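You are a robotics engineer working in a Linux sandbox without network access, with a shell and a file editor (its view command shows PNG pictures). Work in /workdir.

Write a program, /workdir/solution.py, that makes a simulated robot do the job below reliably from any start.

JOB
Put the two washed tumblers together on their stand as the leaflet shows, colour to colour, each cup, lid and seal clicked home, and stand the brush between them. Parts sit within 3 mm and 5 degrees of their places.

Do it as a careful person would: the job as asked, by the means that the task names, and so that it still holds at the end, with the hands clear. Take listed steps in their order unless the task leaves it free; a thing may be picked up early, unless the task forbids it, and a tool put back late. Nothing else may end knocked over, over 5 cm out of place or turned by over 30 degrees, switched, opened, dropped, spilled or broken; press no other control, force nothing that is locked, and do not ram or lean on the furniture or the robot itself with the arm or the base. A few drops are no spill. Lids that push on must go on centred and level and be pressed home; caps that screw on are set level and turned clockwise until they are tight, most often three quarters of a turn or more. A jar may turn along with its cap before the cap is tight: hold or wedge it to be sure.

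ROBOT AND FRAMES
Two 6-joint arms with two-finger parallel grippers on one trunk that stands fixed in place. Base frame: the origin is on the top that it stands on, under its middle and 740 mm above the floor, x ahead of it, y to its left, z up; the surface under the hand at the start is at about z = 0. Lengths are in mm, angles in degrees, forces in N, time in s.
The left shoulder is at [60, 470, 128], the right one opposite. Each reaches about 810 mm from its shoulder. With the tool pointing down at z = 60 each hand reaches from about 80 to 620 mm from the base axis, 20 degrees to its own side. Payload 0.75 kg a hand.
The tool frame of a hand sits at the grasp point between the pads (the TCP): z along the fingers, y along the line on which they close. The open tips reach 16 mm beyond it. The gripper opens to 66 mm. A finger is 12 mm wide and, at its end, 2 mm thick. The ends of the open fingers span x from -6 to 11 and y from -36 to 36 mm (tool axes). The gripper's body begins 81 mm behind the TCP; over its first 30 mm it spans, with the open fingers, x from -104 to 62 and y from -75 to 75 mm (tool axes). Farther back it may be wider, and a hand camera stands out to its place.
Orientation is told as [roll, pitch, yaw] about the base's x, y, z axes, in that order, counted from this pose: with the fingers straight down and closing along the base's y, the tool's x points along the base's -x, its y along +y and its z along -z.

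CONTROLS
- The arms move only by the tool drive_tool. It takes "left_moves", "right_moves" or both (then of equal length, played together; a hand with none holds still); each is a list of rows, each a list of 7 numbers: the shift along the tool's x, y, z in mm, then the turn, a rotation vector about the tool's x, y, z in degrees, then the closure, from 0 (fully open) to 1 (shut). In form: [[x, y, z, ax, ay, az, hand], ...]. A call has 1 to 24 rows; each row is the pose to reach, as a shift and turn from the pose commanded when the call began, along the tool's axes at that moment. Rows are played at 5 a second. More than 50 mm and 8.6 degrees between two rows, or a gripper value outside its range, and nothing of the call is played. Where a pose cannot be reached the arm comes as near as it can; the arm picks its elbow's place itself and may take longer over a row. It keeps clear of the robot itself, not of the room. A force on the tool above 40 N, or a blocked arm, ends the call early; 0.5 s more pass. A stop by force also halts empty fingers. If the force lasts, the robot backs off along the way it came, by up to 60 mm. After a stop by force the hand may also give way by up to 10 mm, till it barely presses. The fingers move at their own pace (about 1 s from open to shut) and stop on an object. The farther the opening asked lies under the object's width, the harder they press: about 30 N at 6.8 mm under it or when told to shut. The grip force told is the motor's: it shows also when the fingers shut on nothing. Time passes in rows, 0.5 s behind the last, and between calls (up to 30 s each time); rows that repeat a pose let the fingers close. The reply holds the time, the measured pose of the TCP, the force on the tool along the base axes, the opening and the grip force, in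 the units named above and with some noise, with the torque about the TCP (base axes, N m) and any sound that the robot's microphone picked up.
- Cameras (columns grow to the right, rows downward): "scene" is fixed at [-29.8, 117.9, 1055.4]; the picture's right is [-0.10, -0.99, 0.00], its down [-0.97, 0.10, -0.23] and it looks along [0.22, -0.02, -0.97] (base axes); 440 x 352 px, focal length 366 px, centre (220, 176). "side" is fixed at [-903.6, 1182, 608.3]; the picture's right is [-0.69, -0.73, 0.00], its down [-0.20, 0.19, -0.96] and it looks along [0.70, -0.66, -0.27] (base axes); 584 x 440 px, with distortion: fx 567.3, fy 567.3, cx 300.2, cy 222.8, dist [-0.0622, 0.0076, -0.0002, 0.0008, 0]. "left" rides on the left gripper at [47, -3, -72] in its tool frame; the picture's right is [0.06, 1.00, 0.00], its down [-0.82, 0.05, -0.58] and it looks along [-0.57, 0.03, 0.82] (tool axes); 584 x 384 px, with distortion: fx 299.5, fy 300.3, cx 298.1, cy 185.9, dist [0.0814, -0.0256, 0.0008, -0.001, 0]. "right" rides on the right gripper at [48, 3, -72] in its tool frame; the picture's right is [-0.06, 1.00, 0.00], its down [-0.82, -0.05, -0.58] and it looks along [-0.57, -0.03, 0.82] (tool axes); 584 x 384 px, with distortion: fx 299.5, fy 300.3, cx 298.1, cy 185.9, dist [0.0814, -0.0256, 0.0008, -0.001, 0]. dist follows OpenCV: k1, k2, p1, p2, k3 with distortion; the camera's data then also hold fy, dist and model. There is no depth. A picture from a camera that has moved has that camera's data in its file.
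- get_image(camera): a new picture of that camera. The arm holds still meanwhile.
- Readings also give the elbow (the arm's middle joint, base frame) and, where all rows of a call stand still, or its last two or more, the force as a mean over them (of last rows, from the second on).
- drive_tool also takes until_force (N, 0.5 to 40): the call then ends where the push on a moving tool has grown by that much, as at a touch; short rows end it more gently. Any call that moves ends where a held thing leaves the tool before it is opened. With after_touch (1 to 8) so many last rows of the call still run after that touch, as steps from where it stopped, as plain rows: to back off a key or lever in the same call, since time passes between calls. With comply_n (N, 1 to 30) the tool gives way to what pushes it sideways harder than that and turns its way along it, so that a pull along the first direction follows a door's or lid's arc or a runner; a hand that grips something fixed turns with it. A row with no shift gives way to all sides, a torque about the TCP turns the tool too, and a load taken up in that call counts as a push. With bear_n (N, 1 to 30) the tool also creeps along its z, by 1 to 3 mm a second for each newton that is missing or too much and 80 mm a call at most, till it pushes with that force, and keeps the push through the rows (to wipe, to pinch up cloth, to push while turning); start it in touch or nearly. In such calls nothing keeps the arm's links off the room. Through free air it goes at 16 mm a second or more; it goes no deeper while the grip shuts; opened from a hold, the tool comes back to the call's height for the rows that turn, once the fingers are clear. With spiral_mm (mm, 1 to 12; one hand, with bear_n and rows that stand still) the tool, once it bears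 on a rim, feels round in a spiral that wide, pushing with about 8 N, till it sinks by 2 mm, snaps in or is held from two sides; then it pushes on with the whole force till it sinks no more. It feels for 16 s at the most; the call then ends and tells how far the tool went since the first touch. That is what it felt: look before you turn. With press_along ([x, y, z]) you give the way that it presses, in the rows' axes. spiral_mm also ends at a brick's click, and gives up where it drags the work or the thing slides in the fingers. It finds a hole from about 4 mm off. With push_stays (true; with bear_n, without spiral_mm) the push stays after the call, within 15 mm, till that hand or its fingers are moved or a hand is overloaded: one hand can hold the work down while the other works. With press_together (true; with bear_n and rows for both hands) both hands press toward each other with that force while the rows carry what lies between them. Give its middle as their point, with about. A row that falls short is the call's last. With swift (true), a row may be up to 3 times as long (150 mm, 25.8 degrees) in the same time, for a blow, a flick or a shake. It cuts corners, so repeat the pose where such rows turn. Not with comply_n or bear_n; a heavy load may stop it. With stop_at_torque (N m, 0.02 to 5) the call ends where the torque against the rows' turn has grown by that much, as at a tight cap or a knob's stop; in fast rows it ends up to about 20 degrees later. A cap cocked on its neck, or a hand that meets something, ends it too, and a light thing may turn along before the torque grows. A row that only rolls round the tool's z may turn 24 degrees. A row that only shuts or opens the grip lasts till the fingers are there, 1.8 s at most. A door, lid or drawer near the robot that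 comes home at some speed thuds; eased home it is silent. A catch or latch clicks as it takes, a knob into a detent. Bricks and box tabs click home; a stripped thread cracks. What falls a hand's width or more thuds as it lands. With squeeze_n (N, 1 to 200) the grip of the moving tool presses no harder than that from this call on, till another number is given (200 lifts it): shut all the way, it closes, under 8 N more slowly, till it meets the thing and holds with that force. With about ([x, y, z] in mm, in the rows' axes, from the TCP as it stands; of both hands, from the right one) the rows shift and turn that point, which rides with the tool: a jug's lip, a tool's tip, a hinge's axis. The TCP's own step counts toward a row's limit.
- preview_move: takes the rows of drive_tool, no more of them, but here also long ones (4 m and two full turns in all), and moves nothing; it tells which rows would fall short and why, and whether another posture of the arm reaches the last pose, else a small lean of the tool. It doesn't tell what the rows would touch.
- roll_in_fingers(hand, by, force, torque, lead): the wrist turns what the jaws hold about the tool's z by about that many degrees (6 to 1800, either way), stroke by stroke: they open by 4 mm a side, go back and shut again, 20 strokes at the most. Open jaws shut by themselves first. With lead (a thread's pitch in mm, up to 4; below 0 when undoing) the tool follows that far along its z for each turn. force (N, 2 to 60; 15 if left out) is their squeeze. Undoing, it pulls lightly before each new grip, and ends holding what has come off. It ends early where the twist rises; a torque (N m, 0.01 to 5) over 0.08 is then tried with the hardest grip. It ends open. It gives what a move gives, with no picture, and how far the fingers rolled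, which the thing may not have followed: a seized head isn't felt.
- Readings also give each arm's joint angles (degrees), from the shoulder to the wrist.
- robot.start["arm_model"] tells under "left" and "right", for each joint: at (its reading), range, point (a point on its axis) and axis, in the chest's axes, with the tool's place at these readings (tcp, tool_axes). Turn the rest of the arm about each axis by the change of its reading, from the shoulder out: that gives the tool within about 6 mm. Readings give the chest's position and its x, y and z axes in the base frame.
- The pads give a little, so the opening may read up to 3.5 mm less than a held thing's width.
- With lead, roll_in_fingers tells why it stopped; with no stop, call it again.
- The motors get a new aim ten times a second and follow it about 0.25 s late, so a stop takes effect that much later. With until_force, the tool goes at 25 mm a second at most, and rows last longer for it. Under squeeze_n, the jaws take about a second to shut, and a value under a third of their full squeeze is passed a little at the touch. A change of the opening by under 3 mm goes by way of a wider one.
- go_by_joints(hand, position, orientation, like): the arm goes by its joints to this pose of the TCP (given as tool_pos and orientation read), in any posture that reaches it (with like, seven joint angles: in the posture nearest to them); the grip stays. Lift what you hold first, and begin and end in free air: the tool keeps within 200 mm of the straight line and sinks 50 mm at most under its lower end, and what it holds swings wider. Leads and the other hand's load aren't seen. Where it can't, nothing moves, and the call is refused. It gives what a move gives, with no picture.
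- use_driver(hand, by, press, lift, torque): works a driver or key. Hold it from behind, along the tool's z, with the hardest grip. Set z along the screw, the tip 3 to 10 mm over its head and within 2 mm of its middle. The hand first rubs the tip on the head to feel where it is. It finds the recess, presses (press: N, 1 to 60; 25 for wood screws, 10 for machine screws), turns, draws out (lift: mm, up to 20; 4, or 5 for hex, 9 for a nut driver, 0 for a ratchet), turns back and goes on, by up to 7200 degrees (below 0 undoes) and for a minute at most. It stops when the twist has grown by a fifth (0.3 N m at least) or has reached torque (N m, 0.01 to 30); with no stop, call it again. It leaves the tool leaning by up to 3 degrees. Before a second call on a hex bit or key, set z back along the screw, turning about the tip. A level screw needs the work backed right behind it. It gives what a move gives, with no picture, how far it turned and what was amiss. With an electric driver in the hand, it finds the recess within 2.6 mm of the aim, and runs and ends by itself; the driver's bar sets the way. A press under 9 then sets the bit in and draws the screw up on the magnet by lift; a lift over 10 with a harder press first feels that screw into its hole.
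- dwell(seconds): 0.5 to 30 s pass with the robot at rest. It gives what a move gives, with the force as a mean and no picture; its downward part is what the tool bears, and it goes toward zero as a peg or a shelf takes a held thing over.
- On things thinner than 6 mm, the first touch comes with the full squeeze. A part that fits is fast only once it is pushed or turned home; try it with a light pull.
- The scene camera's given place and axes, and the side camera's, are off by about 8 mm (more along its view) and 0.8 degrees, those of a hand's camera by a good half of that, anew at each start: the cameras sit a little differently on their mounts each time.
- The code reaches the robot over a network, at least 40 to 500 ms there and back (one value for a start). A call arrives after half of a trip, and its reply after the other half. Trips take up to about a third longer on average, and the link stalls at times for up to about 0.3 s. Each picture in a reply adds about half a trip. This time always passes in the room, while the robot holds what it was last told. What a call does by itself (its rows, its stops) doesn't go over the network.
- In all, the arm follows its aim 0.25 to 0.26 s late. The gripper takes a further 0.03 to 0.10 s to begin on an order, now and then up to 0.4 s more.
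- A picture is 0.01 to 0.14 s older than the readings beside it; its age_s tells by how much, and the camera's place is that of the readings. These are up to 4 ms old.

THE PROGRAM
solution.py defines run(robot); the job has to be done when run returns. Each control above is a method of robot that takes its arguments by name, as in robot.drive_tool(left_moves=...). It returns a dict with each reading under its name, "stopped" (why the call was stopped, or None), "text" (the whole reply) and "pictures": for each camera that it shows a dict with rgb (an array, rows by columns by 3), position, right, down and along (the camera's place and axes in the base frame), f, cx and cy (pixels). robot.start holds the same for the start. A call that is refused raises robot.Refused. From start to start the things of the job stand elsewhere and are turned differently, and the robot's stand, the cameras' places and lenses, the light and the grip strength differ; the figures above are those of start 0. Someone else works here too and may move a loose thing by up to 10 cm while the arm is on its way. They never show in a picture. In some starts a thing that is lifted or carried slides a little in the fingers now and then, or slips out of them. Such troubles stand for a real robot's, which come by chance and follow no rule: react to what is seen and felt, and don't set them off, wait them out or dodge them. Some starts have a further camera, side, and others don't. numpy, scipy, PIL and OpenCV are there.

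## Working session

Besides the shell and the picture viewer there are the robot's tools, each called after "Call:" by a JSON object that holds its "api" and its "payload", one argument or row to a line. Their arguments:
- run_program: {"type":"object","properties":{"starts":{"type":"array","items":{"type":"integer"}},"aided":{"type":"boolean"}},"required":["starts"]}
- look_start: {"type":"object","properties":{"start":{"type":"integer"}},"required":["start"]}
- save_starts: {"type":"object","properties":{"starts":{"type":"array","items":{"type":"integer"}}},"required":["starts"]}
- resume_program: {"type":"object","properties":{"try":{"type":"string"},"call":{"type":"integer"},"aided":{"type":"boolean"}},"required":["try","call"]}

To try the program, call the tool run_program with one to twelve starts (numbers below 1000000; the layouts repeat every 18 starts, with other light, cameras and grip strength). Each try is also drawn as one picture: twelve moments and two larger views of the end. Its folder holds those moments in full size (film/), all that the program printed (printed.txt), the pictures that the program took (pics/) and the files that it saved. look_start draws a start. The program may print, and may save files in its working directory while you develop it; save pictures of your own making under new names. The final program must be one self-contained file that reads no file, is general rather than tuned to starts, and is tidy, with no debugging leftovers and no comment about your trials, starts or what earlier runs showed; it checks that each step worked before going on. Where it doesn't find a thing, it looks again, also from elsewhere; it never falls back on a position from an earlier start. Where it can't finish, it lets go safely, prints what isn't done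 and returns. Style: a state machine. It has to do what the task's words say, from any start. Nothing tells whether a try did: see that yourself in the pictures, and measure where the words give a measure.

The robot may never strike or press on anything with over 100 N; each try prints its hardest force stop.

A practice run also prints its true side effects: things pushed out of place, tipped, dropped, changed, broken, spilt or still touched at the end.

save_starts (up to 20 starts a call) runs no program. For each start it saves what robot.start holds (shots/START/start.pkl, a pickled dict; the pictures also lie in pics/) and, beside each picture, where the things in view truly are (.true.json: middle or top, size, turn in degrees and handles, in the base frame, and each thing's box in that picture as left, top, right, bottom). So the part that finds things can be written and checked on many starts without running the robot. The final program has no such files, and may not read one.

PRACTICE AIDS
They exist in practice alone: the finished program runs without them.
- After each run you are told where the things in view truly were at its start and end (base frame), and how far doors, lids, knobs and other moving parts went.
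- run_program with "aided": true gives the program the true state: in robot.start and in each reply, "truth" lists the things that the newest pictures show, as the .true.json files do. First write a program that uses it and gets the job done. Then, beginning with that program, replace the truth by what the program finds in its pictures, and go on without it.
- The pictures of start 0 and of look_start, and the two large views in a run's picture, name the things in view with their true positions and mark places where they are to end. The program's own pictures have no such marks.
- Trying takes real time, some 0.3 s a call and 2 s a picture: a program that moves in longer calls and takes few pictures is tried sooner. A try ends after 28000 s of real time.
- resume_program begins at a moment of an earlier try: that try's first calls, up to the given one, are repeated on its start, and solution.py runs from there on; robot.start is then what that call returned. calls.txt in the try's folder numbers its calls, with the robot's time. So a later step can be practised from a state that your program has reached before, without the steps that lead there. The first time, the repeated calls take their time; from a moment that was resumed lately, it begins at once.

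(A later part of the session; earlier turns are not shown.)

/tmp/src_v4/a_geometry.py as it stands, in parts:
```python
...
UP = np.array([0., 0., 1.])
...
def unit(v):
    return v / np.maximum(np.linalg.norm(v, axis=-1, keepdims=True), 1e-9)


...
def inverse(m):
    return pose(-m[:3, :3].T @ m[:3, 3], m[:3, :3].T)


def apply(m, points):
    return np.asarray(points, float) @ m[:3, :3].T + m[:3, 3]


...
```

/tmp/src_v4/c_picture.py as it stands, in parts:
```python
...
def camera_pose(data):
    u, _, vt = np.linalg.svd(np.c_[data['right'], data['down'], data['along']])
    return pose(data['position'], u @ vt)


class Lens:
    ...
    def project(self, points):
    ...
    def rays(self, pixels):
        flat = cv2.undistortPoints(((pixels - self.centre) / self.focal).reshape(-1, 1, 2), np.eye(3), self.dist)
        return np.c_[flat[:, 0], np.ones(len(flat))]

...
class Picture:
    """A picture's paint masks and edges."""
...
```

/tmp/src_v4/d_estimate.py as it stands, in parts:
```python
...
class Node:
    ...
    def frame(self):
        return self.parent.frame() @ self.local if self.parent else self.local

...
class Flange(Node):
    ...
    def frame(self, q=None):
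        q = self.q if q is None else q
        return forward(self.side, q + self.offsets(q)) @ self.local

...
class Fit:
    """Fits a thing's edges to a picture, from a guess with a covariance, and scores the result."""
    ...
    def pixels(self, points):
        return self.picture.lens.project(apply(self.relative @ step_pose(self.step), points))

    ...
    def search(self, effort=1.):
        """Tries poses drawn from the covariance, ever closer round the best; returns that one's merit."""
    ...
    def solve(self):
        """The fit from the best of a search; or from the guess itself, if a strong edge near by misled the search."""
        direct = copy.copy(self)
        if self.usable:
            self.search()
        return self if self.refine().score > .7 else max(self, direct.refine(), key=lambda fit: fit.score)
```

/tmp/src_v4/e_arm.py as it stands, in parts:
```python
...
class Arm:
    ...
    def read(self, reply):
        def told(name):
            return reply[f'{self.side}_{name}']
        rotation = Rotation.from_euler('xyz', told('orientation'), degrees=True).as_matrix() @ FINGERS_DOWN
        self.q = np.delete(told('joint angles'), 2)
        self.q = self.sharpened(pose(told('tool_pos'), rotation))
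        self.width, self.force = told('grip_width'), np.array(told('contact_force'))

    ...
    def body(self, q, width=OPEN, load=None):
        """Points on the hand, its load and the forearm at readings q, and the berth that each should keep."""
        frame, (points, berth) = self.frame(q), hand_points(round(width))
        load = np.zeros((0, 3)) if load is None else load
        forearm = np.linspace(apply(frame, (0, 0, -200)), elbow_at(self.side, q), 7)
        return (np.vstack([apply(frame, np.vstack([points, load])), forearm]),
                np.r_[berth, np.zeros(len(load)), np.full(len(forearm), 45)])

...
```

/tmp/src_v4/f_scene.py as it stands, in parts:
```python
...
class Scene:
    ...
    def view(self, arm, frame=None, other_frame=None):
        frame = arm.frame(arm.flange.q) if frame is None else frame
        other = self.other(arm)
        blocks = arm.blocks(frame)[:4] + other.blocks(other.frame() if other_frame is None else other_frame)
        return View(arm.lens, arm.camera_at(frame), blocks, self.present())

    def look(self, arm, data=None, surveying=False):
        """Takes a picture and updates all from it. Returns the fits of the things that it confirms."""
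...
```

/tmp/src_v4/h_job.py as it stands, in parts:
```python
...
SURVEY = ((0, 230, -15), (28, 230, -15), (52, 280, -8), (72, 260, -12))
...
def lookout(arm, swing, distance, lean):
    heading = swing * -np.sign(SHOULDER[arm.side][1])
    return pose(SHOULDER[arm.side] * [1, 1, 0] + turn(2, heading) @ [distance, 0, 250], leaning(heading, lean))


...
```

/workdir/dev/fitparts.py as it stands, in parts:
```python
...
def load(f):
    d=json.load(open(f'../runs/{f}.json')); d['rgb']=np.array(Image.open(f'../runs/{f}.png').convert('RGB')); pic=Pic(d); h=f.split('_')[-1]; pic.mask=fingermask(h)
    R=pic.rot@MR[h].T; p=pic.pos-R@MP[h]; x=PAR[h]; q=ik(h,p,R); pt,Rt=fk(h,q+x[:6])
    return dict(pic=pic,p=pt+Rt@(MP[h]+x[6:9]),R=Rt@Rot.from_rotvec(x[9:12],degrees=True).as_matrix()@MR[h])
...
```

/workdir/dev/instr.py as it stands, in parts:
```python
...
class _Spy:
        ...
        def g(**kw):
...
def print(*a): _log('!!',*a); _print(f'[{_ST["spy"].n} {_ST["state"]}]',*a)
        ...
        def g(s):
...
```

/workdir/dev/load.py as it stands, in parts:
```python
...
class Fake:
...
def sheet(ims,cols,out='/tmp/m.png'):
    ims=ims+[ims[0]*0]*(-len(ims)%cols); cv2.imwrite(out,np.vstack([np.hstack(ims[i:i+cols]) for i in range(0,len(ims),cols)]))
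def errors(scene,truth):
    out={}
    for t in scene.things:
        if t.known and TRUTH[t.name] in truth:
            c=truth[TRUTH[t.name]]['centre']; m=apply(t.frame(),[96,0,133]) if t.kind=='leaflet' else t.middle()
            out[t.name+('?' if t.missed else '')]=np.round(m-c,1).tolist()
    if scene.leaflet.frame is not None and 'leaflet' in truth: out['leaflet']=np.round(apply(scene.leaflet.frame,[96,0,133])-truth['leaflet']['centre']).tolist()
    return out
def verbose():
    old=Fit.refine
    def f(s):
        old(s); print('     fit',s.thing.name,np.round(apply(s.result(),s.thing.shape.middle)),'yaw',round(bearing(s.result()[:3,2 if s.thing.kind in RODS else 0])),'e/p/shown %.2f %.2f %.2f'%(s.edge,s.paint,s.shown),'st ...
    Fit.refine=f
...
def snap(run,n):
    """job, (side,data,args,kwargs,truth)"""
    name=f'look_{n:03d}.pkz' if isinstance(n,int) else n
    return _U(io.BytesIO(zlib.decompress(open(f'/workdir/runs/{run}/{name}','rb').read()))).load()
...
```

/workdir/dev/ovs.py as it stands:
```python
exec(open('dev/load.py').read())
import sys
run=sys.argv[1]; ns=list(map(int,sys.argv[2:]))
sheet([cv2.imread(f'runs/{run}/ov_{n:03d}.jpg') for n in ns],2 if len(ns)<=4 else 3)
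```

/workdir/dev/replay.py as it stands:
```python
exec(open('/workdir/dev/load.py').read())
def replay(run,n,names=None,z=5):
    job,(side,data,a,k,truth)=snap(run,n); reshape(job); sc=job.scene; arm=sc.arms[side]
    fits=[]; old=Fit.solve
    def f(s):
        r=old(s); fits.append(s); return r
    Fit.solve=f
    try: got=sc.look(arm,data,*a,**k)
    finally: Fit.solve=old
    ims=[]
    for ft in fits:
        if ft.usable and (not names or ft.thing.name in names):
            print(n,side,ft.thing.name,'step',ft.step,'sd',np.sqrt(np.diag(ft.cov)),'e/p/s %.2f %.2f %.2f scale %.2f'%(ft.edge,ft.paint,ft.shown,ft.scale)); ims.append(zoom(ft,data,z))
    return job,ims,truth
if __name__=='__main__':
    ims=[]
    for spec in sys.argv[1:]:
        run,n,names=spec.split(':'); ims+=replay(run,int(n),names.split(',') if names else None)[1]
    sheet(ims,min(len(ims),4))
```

View /tmp/m.png

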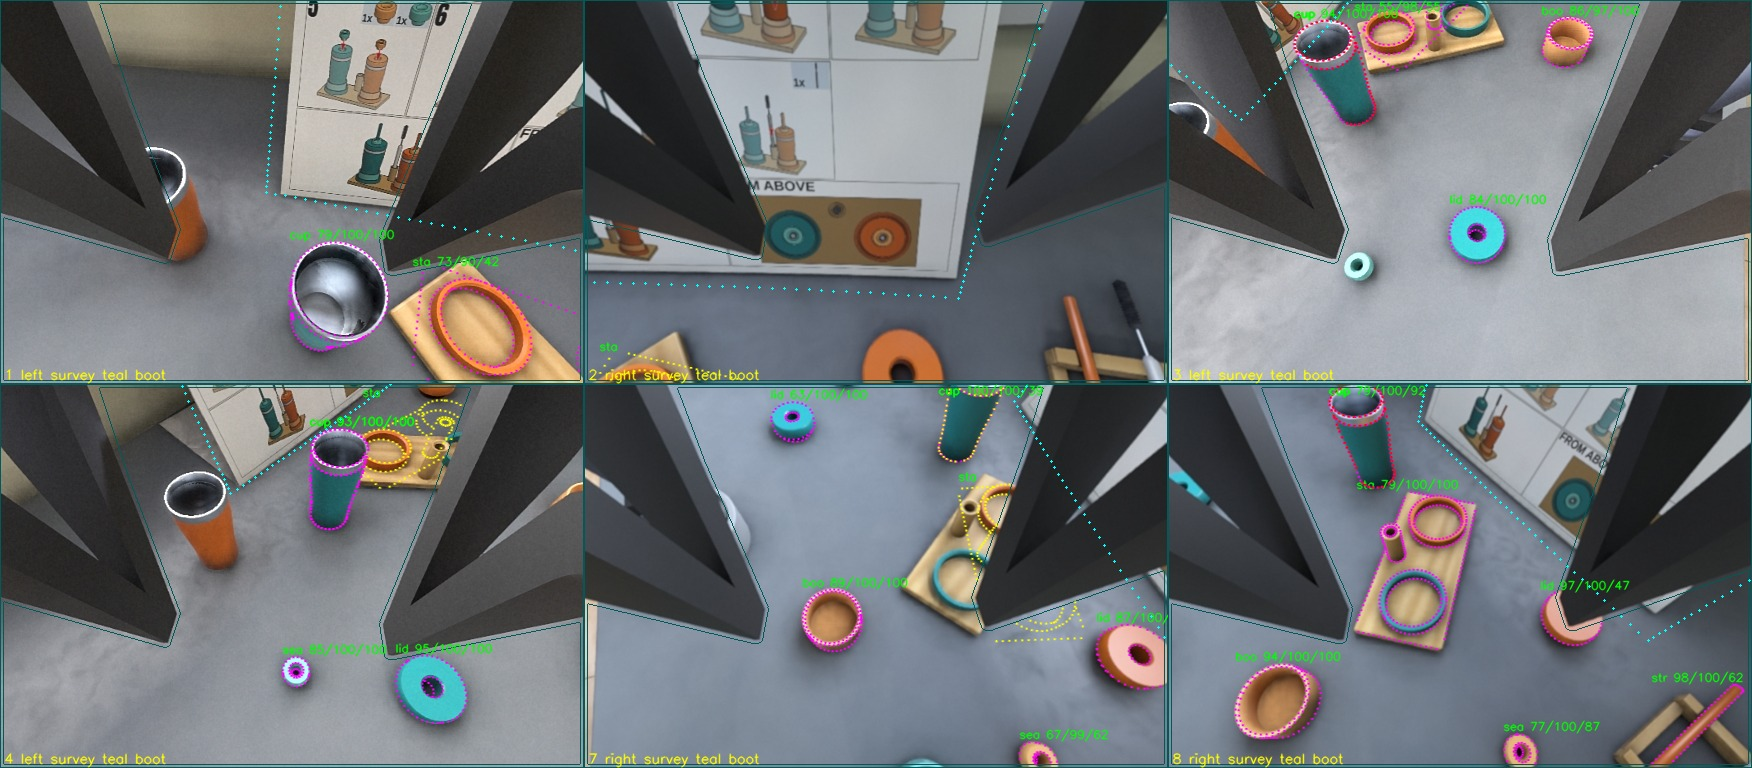

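```bash
cd /workdir; export OMP_NUM_THREADS=1; awk '/search brush/{f=1} f' runs/023_start36/log.txt | cut -c1-200 | head -42; grep -n "^ *40[0-9]\b\|^ *39[0-9]\b" runs/023_start36/calls.txt | cut -c1-200 | head -20
```

```text
  [373 t587] search brush 
    look 86 left 0.3s 
    look 87 left 0.2s 
    look 88 left 0.2s 
    look 89 left 0.2s 
    look 90 left 0.2s 
    look 91 left 0.3s sta:70[2,-5,6] tboo:91[2,-4,0] oboo:90[2,-4,0]
    look 92 left 0.3s sta:79[2,-5,6] tboo:85[2,-4,0] tcup:80[2,-4,0]
    look 93 left 0.2s sta:71[2,-4,6] tboo:81[2,-4,0] tcup:81[2,-4,0]
    look 94 left 0.3s sta:84[2,-4,6] tboo:52[2,-4,0] tcup:79[2,-4,0] tlid:100[2,-4,1]
    look 95 left 0.5s sta:85[2,-4,6] tboo:76[2,-4,0] tcup:77[2,-4,0] ocup:71[2,-4,0] tlid:98[2,-4,1] olid:90[2,-4,1] tsea:61[2,-4,0] osea:92[2,-4,1] tstr:76[3,-3,0] ostr:72[1,-4,0]
    look 96 left 0.3s sta:69[2,-4,6]
    look 97 left 0.3s sta:63[2,-4,6] tboo:75[2,-4,0] tcup:80[2,-4,0] tlid:100[2,-4,1]
    look 98 left 0.2s 
    look 99 left 0.3s 
    look 100 right 0.3s 
      #405 t644 r z248.5 F[3.6, 1.3, 1.2] w65.5 true [250, -338, 19] t90 stopped in row 6 (right hand): the force on the tool passed its limit at 40 N (the readings are from after the stop); the comma
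    look 101 right 0.3s 
    look 102 right 0.2s 
    look 103 right 0.4s bru:98[-3,-3,-1]
  [412 t653] choose brush 
  [412 t653] prepare brush 
  [412 t653] approach brush right lean 55 cost 9 spot None
    look 104 right 0.2s bru:95[-3,-3,0]
  [415 t658] grasp brush 
      #416 t660 r z41.8 F[0.3, 0.1, 1.6] w27.5 true [250, -338, 19] t90  
      #417 t662 r z22.2 F[0.3, 0.3, 1.6] w27.5 true [250, -338, 19] t90  
      #418 t663 r z21.6 F[-0.4, -0.9, 2.5] w6.3 true [250, -337, 19] t90  
  [418 t663] lift brush pad off [-0.02 -0.16 -0.68]
      #419 t665 r z54.9 F[0.0, 0.1, -1.6] w6.3 true [249, -337, 52] t90  
  [419 t665] carry brush 
  [423 t679] aim brush 
    look 105 left 0.3s sta:76[2,-4,6] tboo:87[2,-4,0] tcup:90[2,-4,0] tlid:100[2,-4,1] tsea:95[2,-4,0] osea:100[2,-4,1] tstr:95[3,-3,0] ostr:100[1,-4,0] bru:80[2,-4,1]
    look 106 right 0.2s bru:77[2,-5,0]
      #426 t682 r z239.6 F[-1.3, -2.7, -0.1] w6.3 true [376, 93, 153] t1 rel [-1, 0, 54]  
      #427 t687 l z212.5 F[0.0, -0.4, 1.1] w65.7 true [377, 94, 154] t1  
    look 107 left 0.3s sta:68[2,-4,6] tboo:89[2,-4,0] oboo:85[2,-4,0] tcup:83[2,-4,0] ocup:91[2,-4,0] tlid:100[2,-4,1] olid:88[2,-4,1] osea:100[2,-5,1] ostr:100[1,-4,0] bru:100[2,-5,1]
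    look 108 right 0.2s bru:68[1,-5,1]
      #430 t689 r z230.3 F[-0.1, 1.7, 0.8] w6.3 true [378, 91, 144] t0 rel [1, -2, 45]  
      #431 t691 r z238.9 F[0.2, 0.3, -0.7] w6.3 true [377, 91, 152] t1 rel [0, -2, 53]  
      #432 t692 r z238.0 F[0.9, 3.5, -0.1] w6.3 true [377, 93, 151] t0 rel [0, 0, 52]  
      #433 t693 r z237.9 F[0.7, 2.8, 0.5] w6.3 true [377, 94, 151] t0 rel [0, 1, 52]  
390:390 617.4 s drive_tool
391:391 617.6 s get_image
392:392 620.3 s drive_tool
393:393 620.6 s get_image
394:394 623.5 s drive_tool
395:395 623.8 s get_image
396:396 626.6 s drive_tool
397:397 626.9 s get_image
398:398 630.8 s drive_tool
399:399 631.0 s get_image
400:400 633.6 s drive_tool
401:401 633.8 s get_image
402:402 639.5 s drive_tool
403:403 641.1 s drive_tool
404:404 641.4 s get_image
405:405 643.6 s drive_tool
406:406 644.6 s go_by_joints
407:407 646.8 s drive_tool
408:408 647.1 s get_image
409:409 649.8 s drive_tool
```

```bash
cd /workdir; export OMP_NUM_THREADS=1; cat > /tmp/a.py <<'EOF'
exec(open('/workdir/dev/load.py').read())
L=pickle.load(open('runs/023_start36/log.pkl','rb'))
for n,k,kw,r in L:
    if 402<=n<=409:
        print(n,k,r.get('right_tool_pos'),r.get('right_orientation'),r.get('right_joint angles'),r.get('right_contact_force'),r.get('stopped'))
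        if n==405:
            print(np.array(kw['right_moves'])); print(r['text'][:900])
job,(side,data,a,k,truth)=snap('023_start36',100)
print(list(truth))
print(errors(job.scene,truth))
print(job.scene.leaflet.frame)
EOF
python /tmp/a.py; python dev/ovs.py 023_start36 9 10 100 101 102 103
```

```text
402 drive_tool [258.3, -555.6, 247.7] [0.1, 17.9, -27.3] [-24.2, -15.4, 0.0, 104.5, 1.0, 108.8, 3.2] [3.0, -0.7, 0.0] None
403 drive_tool [257.6, -556.1, 247.8] [-0.4, 18.0, -27.8] [-24.2, -15.5, 0.0, 104.6, 0.7, 108.9, 3.6] [0.4, -0.7, 0.2] None
404 get_image None None None None None
405 drive_tool [310.4, -567.5, 248.5] [-0.3, 11.4, -30.3] [-22.3, -9.7, 0.0, 97.7, 1.3, 103.4, 8.1] [3.6, 1.3, 1.2] stopped in row 6 (right hand): the force on the tool passed its limit at 40 N (the readings are from after the stop); the commanded pose is now the measured one
[[ -10.61    0.67   -3.8    -0.02   -1.53   -0.18    0.  ]
 [ -21.25    1.36   -7.62   -0.03   -3.06   -0.36    0.  ]
 [ -41.71    2.54  -14.57   -0.12   -5.9    -0.46    0.  ]
 [ -79.27    4.55  -27.03   -0.3   -11.03   -0.5     0.  ]
 [-113.89    6.39  -38.51   -0.47  -15.75   -0.54    0.  ]
 [-129.64    7.23  -43.73   -0.54  -17.91   -0.56    0.  ]
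 [-136.78    7.6   -46.1    -0.58  -18.89   -0.57    0.  ]]
clock: 643.6
left_tool_pos: [1.6, 128.7, 248.6]
left_orientation: [0.3, 2.6, -99.1]
left_contact_force: [-0.4, 0.2, 1.0]
left_ft_torque: [0.02, 0.02, 0.01]
left_grip_width: 65.7
left_gripper_force: 0.1
left_joint angles: [99.9, -0.7, 0.0, 87.0, -0.2, 96.3, 0.7]
left_elbow: [50.1, 415.0, 429.0]
right_tool_pos: [310.4, -567.5, 248.5]
right_orientation: [-0.3, 11.4, -30.3]
right_contact_force: [3.6, 1.3, 1.2]
right_ft_torque: [-0.38, 0.04, 0.12]
right_grip_width: 65.5
right_gripper_force: 0.0
right_joint angles: [-22.3, -9.7, 0.0, 97.7, 1.3, 103.4, 8.1]
right_elbow: [66.9, -473.2, 434.2]
right joints allow a turn about the tool's z of: [160.0, -180.0]
chest position: [-0.1, -0.1, 128.2]
chest axes: [[1.0, 0.0, 0.0], [0.0, 1.0, 0.0], [0.0, 0.0, 1.0]]
stops so far: 1, the hardest at 40 N
stopped in row 6 (right hand): the force on the tool passed its limit at 40 N (the readings are from after
406 go_by_joints [309.5, -567.1, 247.8] [-0.2, 11.6, -30.3] [-22.3, -9.8, 0.0, 97.9, 1.4, 103.4, 8.1] [-0.9, 0.9, -0.4] None
407 drive_tool [278.8, -465.8, 247.6] [-0.6, 17.6, -2.3] [0.7, -15.1, 0.0, 104.2, 0.4, 108.5, 3.0] [1.6, 0.3, 1.0] None
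408 get_image None None None None None
409 drive_tool [414.6, -463.6, 250.0] [0.3, -0.4, -2.6] [0.8, -1.1, 0.0, 87.2, 0.3, 93.5, 3.4] [-1.8, 0.0, -0.7] None
['tumbler stand', 'teal silicone boot', 'teal straw', 'orange silicone boot', 'orange straw', 'straw brush', 'teal tumbler', 'teal tumbler lid', 'teal straw seal', 'orange tumbler', 'orange tumbler lid', 'orange straw seal', 'straw rest']
{'stand': [2.1, -4.4, 5.5], 'teal boot': [2.3, -3.9, -0.1], 'orange boot': [1.8, -4.4, 0.3], 'teal cup': [2.2, -3.8, -0.3], 'orange cup': [1.7, -4.4, 0.1], 'teal lid': [2.1, -3.9, 0.5], 'orange lid': [1.7, -4.5, 0.9], 'teal seal': [2.1, -3.9, 0.1], 'orange seal': [1.7, -4.5, 0.5], 'teal straw': [2.7, -3.2, 0.3], 'orange straw': [1.3, -4.1, 0.1]}
[[  1.     0.02   0.   488.  ]
 [ -0.02   1.     0.    40.  ]
 [  0.     0.     1.     0.  ]
 [  0.     0.     0.     1.  ]]
```

View /tmp/m.png

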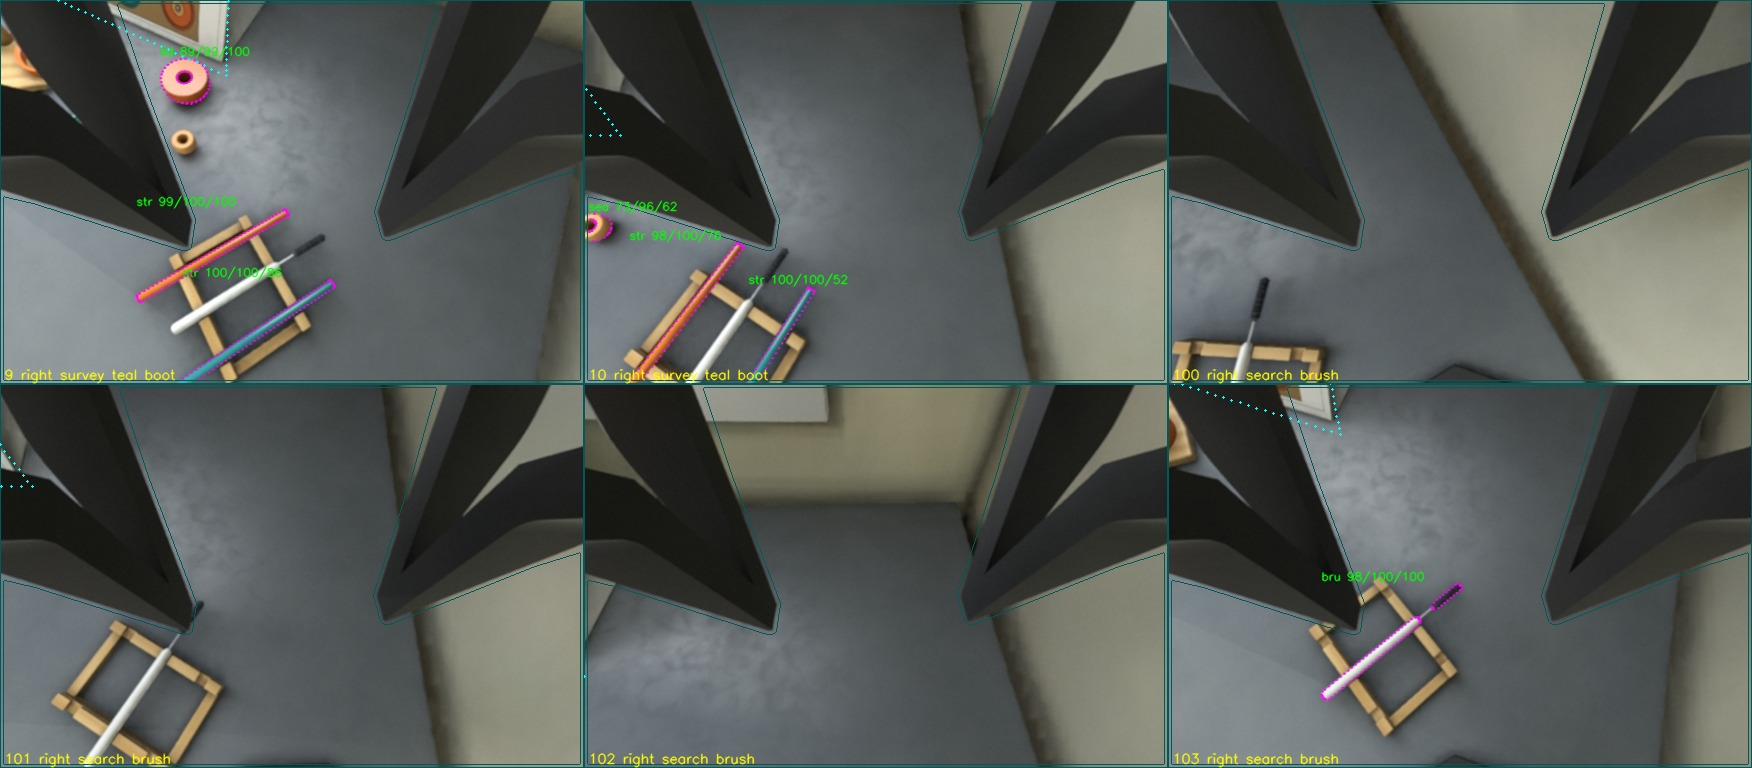

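```bash
cd /workdir; export OMP_NUM_THREADS=1; cat > /tmp/a.py <<'EOF'
exec(open('/workdir/dev/load.py').read())
job,(side,data,a,k,truth)=snap('023_start36',101); sc=job.scene; arm=sc.arms[side]; sc.look(arm,data)
cam=arm.camera.frame()
for u,v in [(385,5),(392,100),(418,250),(440,380)]:
    px=np.array([[583-u,383-v]],float); r=arm.lens.rays(px)@cam[:3,:3].T; print(cam[:3,3]+r[0]*(-cam[2,3]/r[0,2]))
q=np.array([-22.3,-9.7,97.7,1.3,103.4,8.1]); P,b=arm.body(q); print('ymin at stop',P[:,1].min(),P[P[:,1].argmin()])
for st in SURVEY: print(st,arm.body(arm.solve(lookout(arm,*st)))[0][:-7,1].min())
job,(side,data,a,k,truth)=snap('023_start36',9); sc=job.scene; arm=sc.arms[side]
verbose()
old=streaks
def streaks(p,m):
    r=old(p,m); print(len(p),[x[:,:2].round().tolist() for x in r]); return r
sc.look(arm,data); print(truth['straw brush'])
pic=Picture(data); cv2.imwrite('/tmp/m.png',np.hstack([data['rgb'][::-1,::-1,::-1],np.dstack([pic.paints[4][::-1,::-1]*255]*3).astype(np.uint8)]))
EOF
python /tmp/a.py | cut -c1-250; ls shots | head -50
```

```text
[ 614.17 -631.58    0.  ]
[ 466.96 -623.18    0.  ]
[ 276.58 -625.71    0.  ]
[ 151.1  -623.97    0.  ]
ymin at stop -660.346426061554 [ 313.85 -660.35  344.29]
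(0, 230, -15) -545.0016113527045
(28, 230, -15) -431.7399911954979
(52, 280, -8) -308.70744197605654
(72, 260, -12) -272.29840974931767
     fit fingers [ 264. -362.  254.] yaw -152 e/p/shown 1.00 1.00 1.00 step [ 0.02  0.05  0.03 -0.01  0.01  0.04]
     fit orange straw [ 254. -294.   17.] yaw 147 e/p/shown 0.99 1.00 1.00 step [-0.03 -0.76  0.67  0.05 -0.1  -0.03]
     fit orange lid [ 431. -147.   11.] yaw 2 e/p/shown 0.89 0.92 1.00 step [-0.58  0.49 -0.15 -0.05  0.02 -0.92]
     fit orange seal [ 354. -191.    9.] yaw 0 e/p/shown 0.55 0.73 1.00 step [-0.38 -0.35 -0.23  0.01 -0.03  0.07]
     fit orange seal [ 354. -191.    9.] yaw 0 e/p/shown 0.55 0.74 1.00 step [ 0.03  0.07 -0.2   0.01 -0.02  0.01]
     fit orange seal [ 354. -191.    9.] yaw 0 e/p/shown 0.60 0.73 1.00 step [ 0.13  0.21 -0.19  0.01 -0.02 -0.  ]
     fit orange seal [ 237. -277.    9.] yaw 0 e/p/shown 0.30 0.73 0.56 step [  7.01 -16.92  -0.05  -0.01  -0.01  -0.01]
     fit orange seal [ 239. -275.    9.] yaw 0 e/p/shown 0.38 0.56 0.69 step [ 2.09  2.13 -0.01  0.   -0.02  0.01]
     fit orange seal [ 237. -277.    9.] yaw 0 e/p/shown 0.23 0.73 0.54 step [ 0.34  0.05  0.   -0.   -0.01  0.  ]
     fit orange seal [ 171. -359.   10.] yaw 0 e/p/shown 0.19 0.28 0.92 step [-10.41  13.13   0.21  -0.03   0.03   0.02]
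     fit orange seal [ 170. -360.   10.] yaw 0 e/p/shown 0.26 0.27 0.90 step [-1.29 -1.2  -0.09 -0.01 -0.02  0.  ]
     fit orange seal [ 171. -358.   10.] yaw 0 e/p/shown 0.21 0.28 0.92 step [-0.46  0.15  0.07 -0.02 -0.    0.02]
502 [[[144.0, -326.0], [277.0, -415.0]], [[148.0, -339.0], [273.0, -408.0]]]
     fit teal straw [ 207. -369.   15.] yaw -33 e/p/shown 0.99 1.00 0.86 step [-0.12 -1.12  0.89 -0.6   0.07 -0.  ]
     fit teal straw [ 207. -369.   15.] yaw -33 e/p/shown 1.00 1.00 0.86 step [-0.    0.01  0.02  0.01  0.01  0.  ]
     fit teal straw [ 202. -365.   15.] yaw -33 e/p/shown 0.94 1.00 0.84 step [-0.05 10.07  2.98  4.77 -0.11 -0.  ]
     fit teal straw [ 207. -369.   16.] yaw -33 e/p/shown 1.00 1.00 0.86 step [-0.37 -0.01  5.47 -0.01 -0.02 -0.  ]
     fit teal straw [ 207. -369.   14.] yaw 147 e/p/shown 1.00 1.00 0.86 step [ 0.68 -0.66  9.22 -0.62 -0.11  0.  ]
     fit teal straw [ 207. -369.   14.] yaw 147 e/p/shown 0.99 1.00 0.86 step [ 0.02  0.03  0.07  0.02 -0.01  0.  ]
570 [[[210.0, -64.0], [250.0, -345.0]], [[174.0, -292.0], [355.0, -414.0]], [[269.0, -266.0], [456.0, -54.0]], [[360.0, -428.0], [572.0, -413.0]]]
     fit brush [227. -87.  18.] yaw 98 e/p/shown 0.00 0.00 0.00 step [ -2.52 -13.9    3.74  -0.05  -0.53  -0.07]
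     fit brush [227. -87.  18.] yaw 98 e/p/shown 0.00 0.00 0.00 step [0. 0. 0. 0. 0. 0.]
     fit brush [227. -87.  18.] yaw 98 e/p/shown 0.00 0.00 0.00 step [0. 0. 0. 0. 0. 0.]
     fit brush [ 198. -308.   18.] yaw 147 e/p/shown 0.62 1.00 1.00 step [-2.86  0.04 -0.05 -0.42 -0.23  0.02]
     fit brush [ 198. -308.   18.] yaw 147 e/p/shown 0.64 1.00 1.00 step [-0.13  0.   -0.03 -0.01 -0.02  0.01]
     fit brush [ 198. -309.   18.] yaw 147 e/p/shown 0.63 1.00 1.00 step [-0.13  0.   -0.04 -0.01 -0.02  0.01]
     fit brush [ 534. -431.    7.] yaw 4 e/p/shown 0.00 0.00 0.00 step [ 10.59 -14.31 -10.22   0.33  -1.38  -0.2 ]
     fit brush [ 534. -431.    7.] yaw 4 e/p/shown 0.00 0.00 0.00 step [0. 0. 0. 0. 0. 0.]
     fit brush [ 534. -431.    7.] yaw 4 e/p/shown 0.00 0.00 0.00 step [0. 0. 0. 0. 0. 0.]
     fit teal straw [ 207. -369.   15.] yaw -33 e/p/shown 1.00 1.00 0.86 step [-0.09 -0.01 -0.03 -0.01  0.06 -0.  ]
{'name': 'straw brush', 'centre': [250.0, -338.0, 19.0], 'size': [10.0, 10.0, 174.0], 'yaw': -122.0, 'tilt': 90, 'foot_top_z': [13.0, 24.0]}
0
1
10
11
12
13
14
15
16
17
2
3
4
5
6
7
8
9
```

View /tmp/m.png

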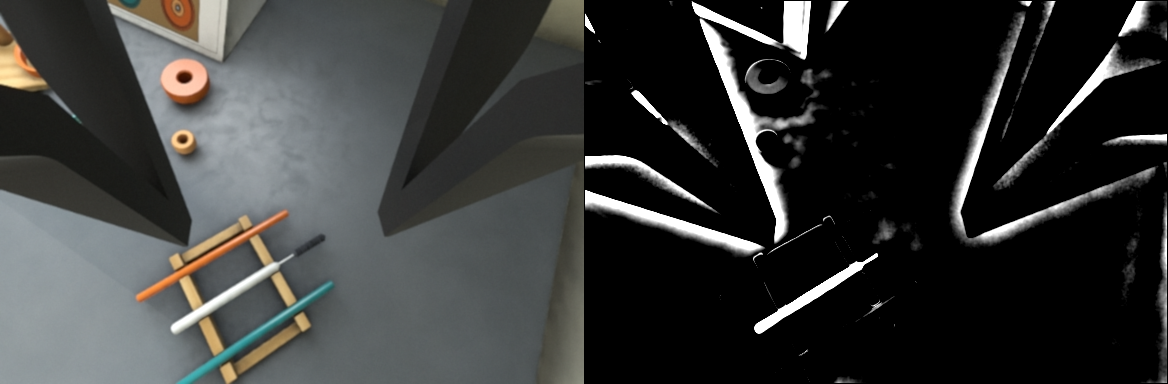

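```bash
cd /workdir; export OMP_NUM_THREADS=1; cat > /tmp/a.py <<'EOF'
exec(open('/workdir/dev/load.py').read())
ims=[]
for n in range(18):
    st=pickle.load(open(f'shots/{n}/start.pkl','rb')); d=st['pictures']['scene']; im=d['rgb'][...,::-1].copy(); L=Lens(d); C=inverse(camera_pose(d))
    for y in (625,-625):
        for p in L.project(apply(C,[(x,y,0) for x in range(-100,720,40)])): cv2.circle(im,tuple(p.astype(int).tolist()),1,(0,255,255),-1)
    for p in L.project(apply(C,[(720,y,0) for y in range(-620,620,40)])): cv2.circle(im,tuple(p.astype(int).tolist()),1,(0,255,255),-1)
    cv2.putText(im,str(n),(4,20),0,.7,(0,255,0),2)
    ims.append(cv2.resize(im,(330,264),interpolation=cv2.INTER_AREA))
sheet(ims,6)
EOF
python /tmp/a.py
```

```text
(no output)
```

View /tmp/m.png

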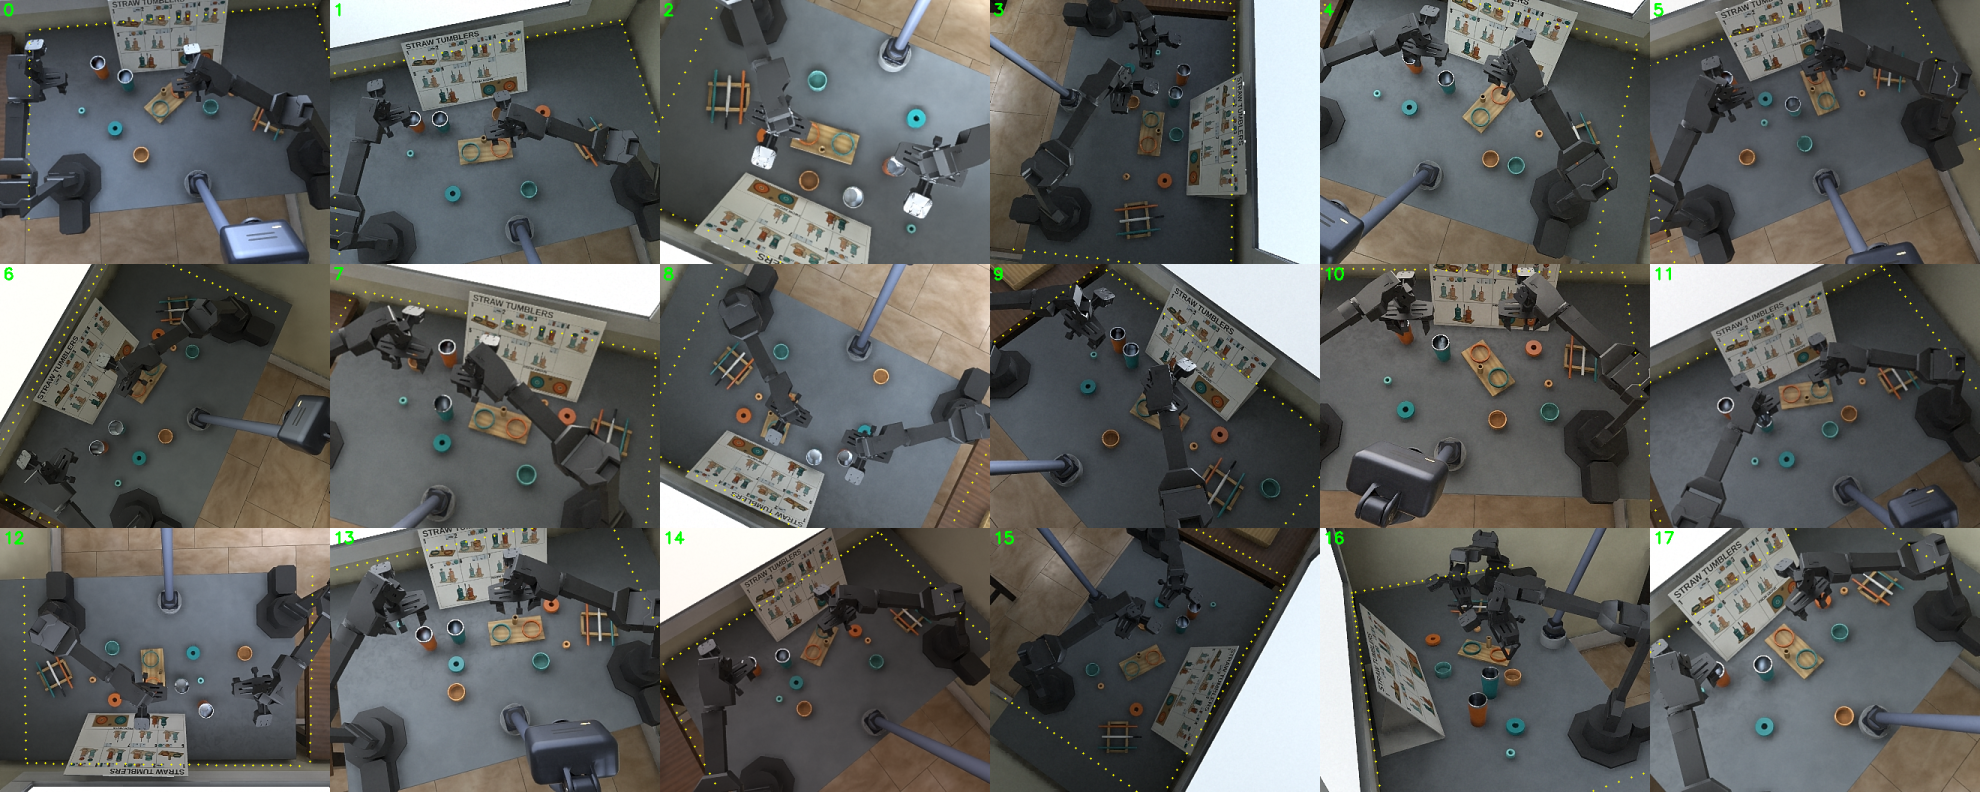

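```bash
cd /workdir; export OMP_NUM_THREADS=1; python dev/replay.py 023_start35:82:"orange straw" 023_start37:81:"teal straw"; awk '/lift teal straw/{f=1} f' runs/023_start37/log.txt | grep -v '^      #' | cut -c1-180 | head -24
```

```text
82 left orange straw step [-0.36  0.05 -0.81  0.04 -0.05 -0.01] sd [8.23 3.27 2.41 1.15 2.93 1.15] e/p/s 0.33 0.96 0.86 scale 1.21
82 left orange straw step [-0.49 -0.64 -1.23 -0.22 -0.02 -0.  ] sd [23.45  8.79  4.67  3.21  8.52  3.21] e/p/s 0.30 0.96 0.86 scale 1.21
81 left teal straw step [-0.2  -0.05 -0.   -0.01  0.07 -0.  ] sd [4.22 1.59 1.03 0.52 1.54 1.18] e/p/s 0.30 0.95 0.68 scale 0.92
81 left teal straw step [ 1.33  0.02 -0.02  0.04 -0.71  0.01] sd [22.48  8.36  4.14  3.05  8.15  3.22] e/p/s 0.30 0.97 0.68 scale 0.92
  [310 t431] lift teal straw pad off [-0.58 -0.43 -1.83]
  [311 t432] carry teal straw 
  [314 t443] aim teal straw 
    look 77 left 0.3s sta:72[4,2,6] tboo:71[4,3,0] oboo:56[4,2,0] tcup:81[4,3,0] ocup:69[4,2,0] tlid:79[4,3,0] olid:97[4,2,1] tsea:91[4,3,0] osea:69[4,3,0] tstr:74[5,2,0] bru:100[4
    look 78 right 0.2s tstr:58[3,1,-1]
    look 79 left 0.4s sta:69[4,2,6] tboo:52[4,2,0] oboo:52[5,2,0] tcup:52[4,2,0] ocup:68[5,2,0] tlid:95[4,2,0] olid:94[5,2,1] tstr:MISS[4,2,1] ostr:76[4,2,1] bru:76[4,2,1]
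    look 80 right 0.2s tstr:60[3,2,0]
  [322 t454] insert teal straw est [ -0.31   0.4  127.03] axis [-0.11  0.04] true [-1, 1, 127]
    look 81 left 0.4s sta:71[4,2,6] tcup:55[4,2,0] ocup:71[5,2,0] tlid:92[4,2,0] olid:94[5,2,1] tsea:64[4,2,0] ostr:95[4,2,1] bru:72[4,2,1]
!! insert (teal straw): it has slid past its hole
  [325 t456] recover teal straw 
  [325 t456] withdraw teal straw 
  [326 t458] carry teal straw 
  [329 t466] aim teal straw 
    look 82 left 0.3s sta:74[4,2,6] tboo:72[4,2,0] oboo:58[5,2,0] tcup:82[4,2,0] ocup:71[5,2,0] tlid:83[4,2,0] olid:89[5,2,1] tsea:94[4,2,0] osea:58[4,2,0] tstr:73[4,2,0] bru:100[4
    look 83 right 0.2s tstr:63[3,1,-1]
    look 84 left 0.4s sta:72[4,2,6] oboo:52[5,2,0] tcup:57[4,2,-1] ocup:67[5,2,0] tlid:95[4,2,0] olid:100[5,2,1] ostr:90[4,2,1] bru:72[4,2,1]
    look 85 right 0.1s 
  [341 t480] insert teal straw est [ -0.14   0.37 125.  ] axis [0.19 0.41] true [0, 1, 125]
    look 86 left 0.4s sta:71[4,2,6] oboo:55[5,2,0] tcup:57[4,2,-1] ocup:59[5,2,0] tlid:92[4,2,0] olid:89[5,2,1] tsea:73[4,2,0] ostr:85[4,2,1] bru:100[4,2,1]
!! insert (teal straw): it has slid past its hole
  [344 t483] recover teal straw 
  [344 t483] withdraw teal straw 
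  [345 t485] carry teal straw 
```

View /tmp/m.png

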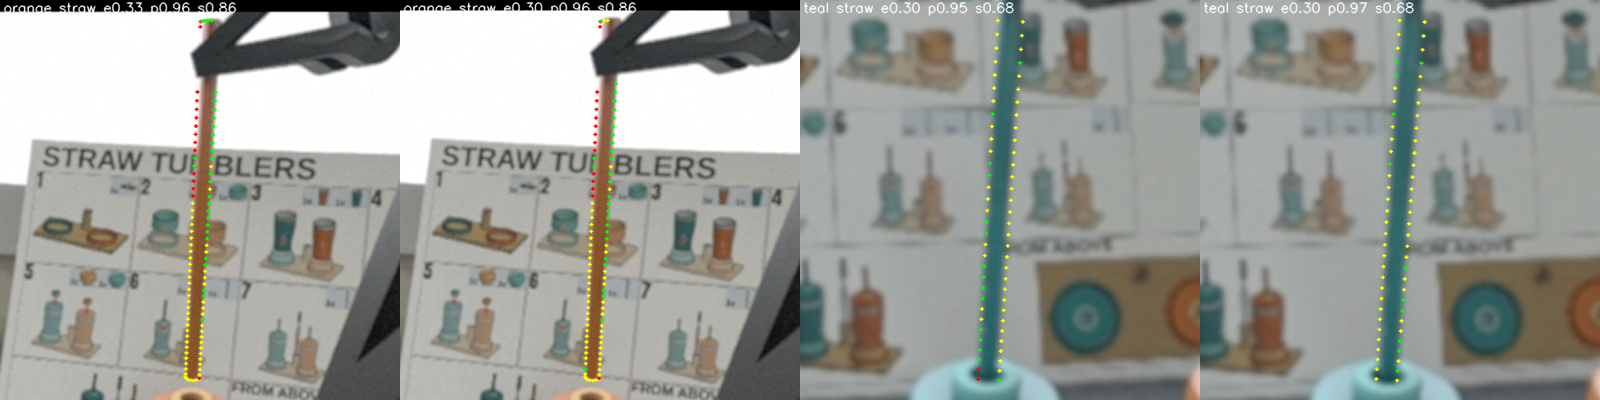

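```bash
cd /workdir; export OMP_NUM_THREADS=1; cat > /tmp/a.py <<'EOF'
exec(open('/workdir/dev/load.py').read())
def widths(run,n,name):
    job,(side,data,a,k,truth)=snap(run,n); sc=job.scene; arm=sc.arms[side]; sc.look(arm,data)
    t=[t for t in sc.things if t.name==name][0]; view=sc.view(arm); pic=Picture(data); f=Fit(pic,view,t,t.frame(),np.eye(6)*1e-6)
    out=[]
    for z in (20,40,60,80):
        P=f.pixels(np.outer(np.linspace(z-6,z+6,9),UP)); d=unit(P[-1]-P[0]); nr=d[::-1]*[1,-1]; o=np.arange(-14,14.01,.1)
        at=(P[:,None]+nr*o[:,None]).astype(np.float32); prof=cv2.remap(data['rgb'].astype(np.float32),at,None,cv2.INTER_LINEAR).mean(0)
        depth=apply(f.relative,UP*z)[2]; true=8*arm.lens.focal[0]/depth; w=[]
        for e in (.5,1,2.2):
            v=cv2.GaussianBlur((prof+4)**e,(1,0),0,sigmaY=7); g=np.linalg.norm(v[10:]-v[:-10],axis=1); h=len(g)//2
            w.append((h+g[h:].argmax()-g[:h].argmax())*.1-true)
        out.append(f'{true:.1f}px bg{prof[0].mean():.0f} fg{prof[140].mean():.0f} '+str(np.round(w,1)))
    print(run,n,*out,sep=' | ')
widths('023_start37',81,'teal straw'); widths('023_start37',84,'teal straw'); widths('023_start37',77,'teal straw'); widths('023_start35',82,'orange straw'); widths('023_start37',84,'orange straw')
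import re
for run in ('023_start18','023_start19','023_start21','023_start22','023_start23','023_start25'):
    L=open(f'runs/{run}/log.txt').read(); m=re.search(r'aim teal straw.*\n +look (\d+)',L); widths(run,int(m.group(1)),'teal straw')
EOF
python /tmp/a.py
```

```text
023_start37 | 81 | 6.8px bg131 fg50 [-1.4 -0.9 -0.1] | 7.0px bg122 fg53 [-1.3 -0.8  0. ] | 7.2px bg92 fg56 [-1.1 -0.6  0.2] | 7.3px bg81 fg55 [-1.3 -0.9 -0.2]
023_start37 | 84 | 6.9px bg127 fg58 [-1.1 -0.6  0.2] | 7.1px bg102 fg60 [-1.1 -0.7  0.1] | 7.3px bg86 fg59 [-1.4 -1.  -0.3] | 7.5px bg138 fg59 [-1.4 -0.8  0.3]
023_start37 | 77 | 10.8px bg105 fg71 [-2.1 -1.7  0.4] | 11.1px bg122 fg77 [-2.  -1.6 -1.1] | 11.4px bg132 fg88 [-4.4 -4.  -3.3] | 11.7px bg141 fg99 [-10.6 -10.1  -6.1]
023_start35 | 82 | 8.7px bg150 fg58 [-1.9 -1.4  6.8] | 9.0px bg152 fg58 [-1.4 -0.9 -0.1] | 9.3px bg136 fg58 [-1.4 -0.9 -0.1] | 9.6px bg80 fg58 [-1.9 -1.4  7.7]
023_start37 | 84 | 6.5px bg0 fg0 [7. 7. 7.] | 6.2px bg0 fg0 [7.3 7.3 7.3] | 6.0px bg0 fg0 [7.5 7.5 7.5] | 5.7px bg0 fg0 [7.8 7.8 7.8]
023_start18 | 75 | 10.8px bg123 fg72 [-1.7 -1.5 -1.5] | 11.1px bg134 fg75 [-1.6 -1.4 -1.3] | 11.4px bg148 fg81 [-2.2 -2.1 -1.8] | 11.7px bg158 fg82 [-2.2 -2.  -1.8]
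023_start19 | 71 | 10.8px bg95 fg65 [-1.8  0.2  0.5] | 11.1px bg114 fg69 [-1.3 -1.1  0.8] | 11.4px bg124 fg75 [-2.   0.1  0.3] | 11.6px bg134 fg81 [-3.8  0.3  0.3]
023_start21 | 70 | 10.8px bg133 fg59 [-0.4 -0.2  0.2] | 11.1px bg156 fg64 [-0.3 -0.1  0.2] | 11.4px bg162 fg69 [-0.5 -0.2  0.1] | 11.6px bg171 fg83 [-0.4 -0.2  0.1]
023_start22 | 79 | 10.9px bg103 fg67 [-1.2 -0.9 -0.4] | 11.1px bg114 fg75 [-1.  -0.8 -0.2] | 11.4px bg121 fg86 [-5.1 -4.9 -0.1] | 11.7px bg129 fg99 [-5.  -0.2 -0.1]
023_start23 | 70 | 11.0px bg144 fg136 [ 0.8  0.8 -3.7] | 11.3px bg153 fg150 [3.3 3.2 3.2] | 11.6px bg155 fg171 [-0.2 -0.2 -0.3] | 11.9px bg160 fg193 [-0.5 -0.4 -6.6]
023_start25 | 73 | 8.7px bg107 fg63 [-1.3 -0.7  0.1] | 9.0px bg114 fg68 [-1.5 -1.2 -0.8] | 9.3px bg74 fg74 [-0.3 -0.2  1.2] | 9.6px bg113 fg79 [-1.3 -0.9  0.1]
```

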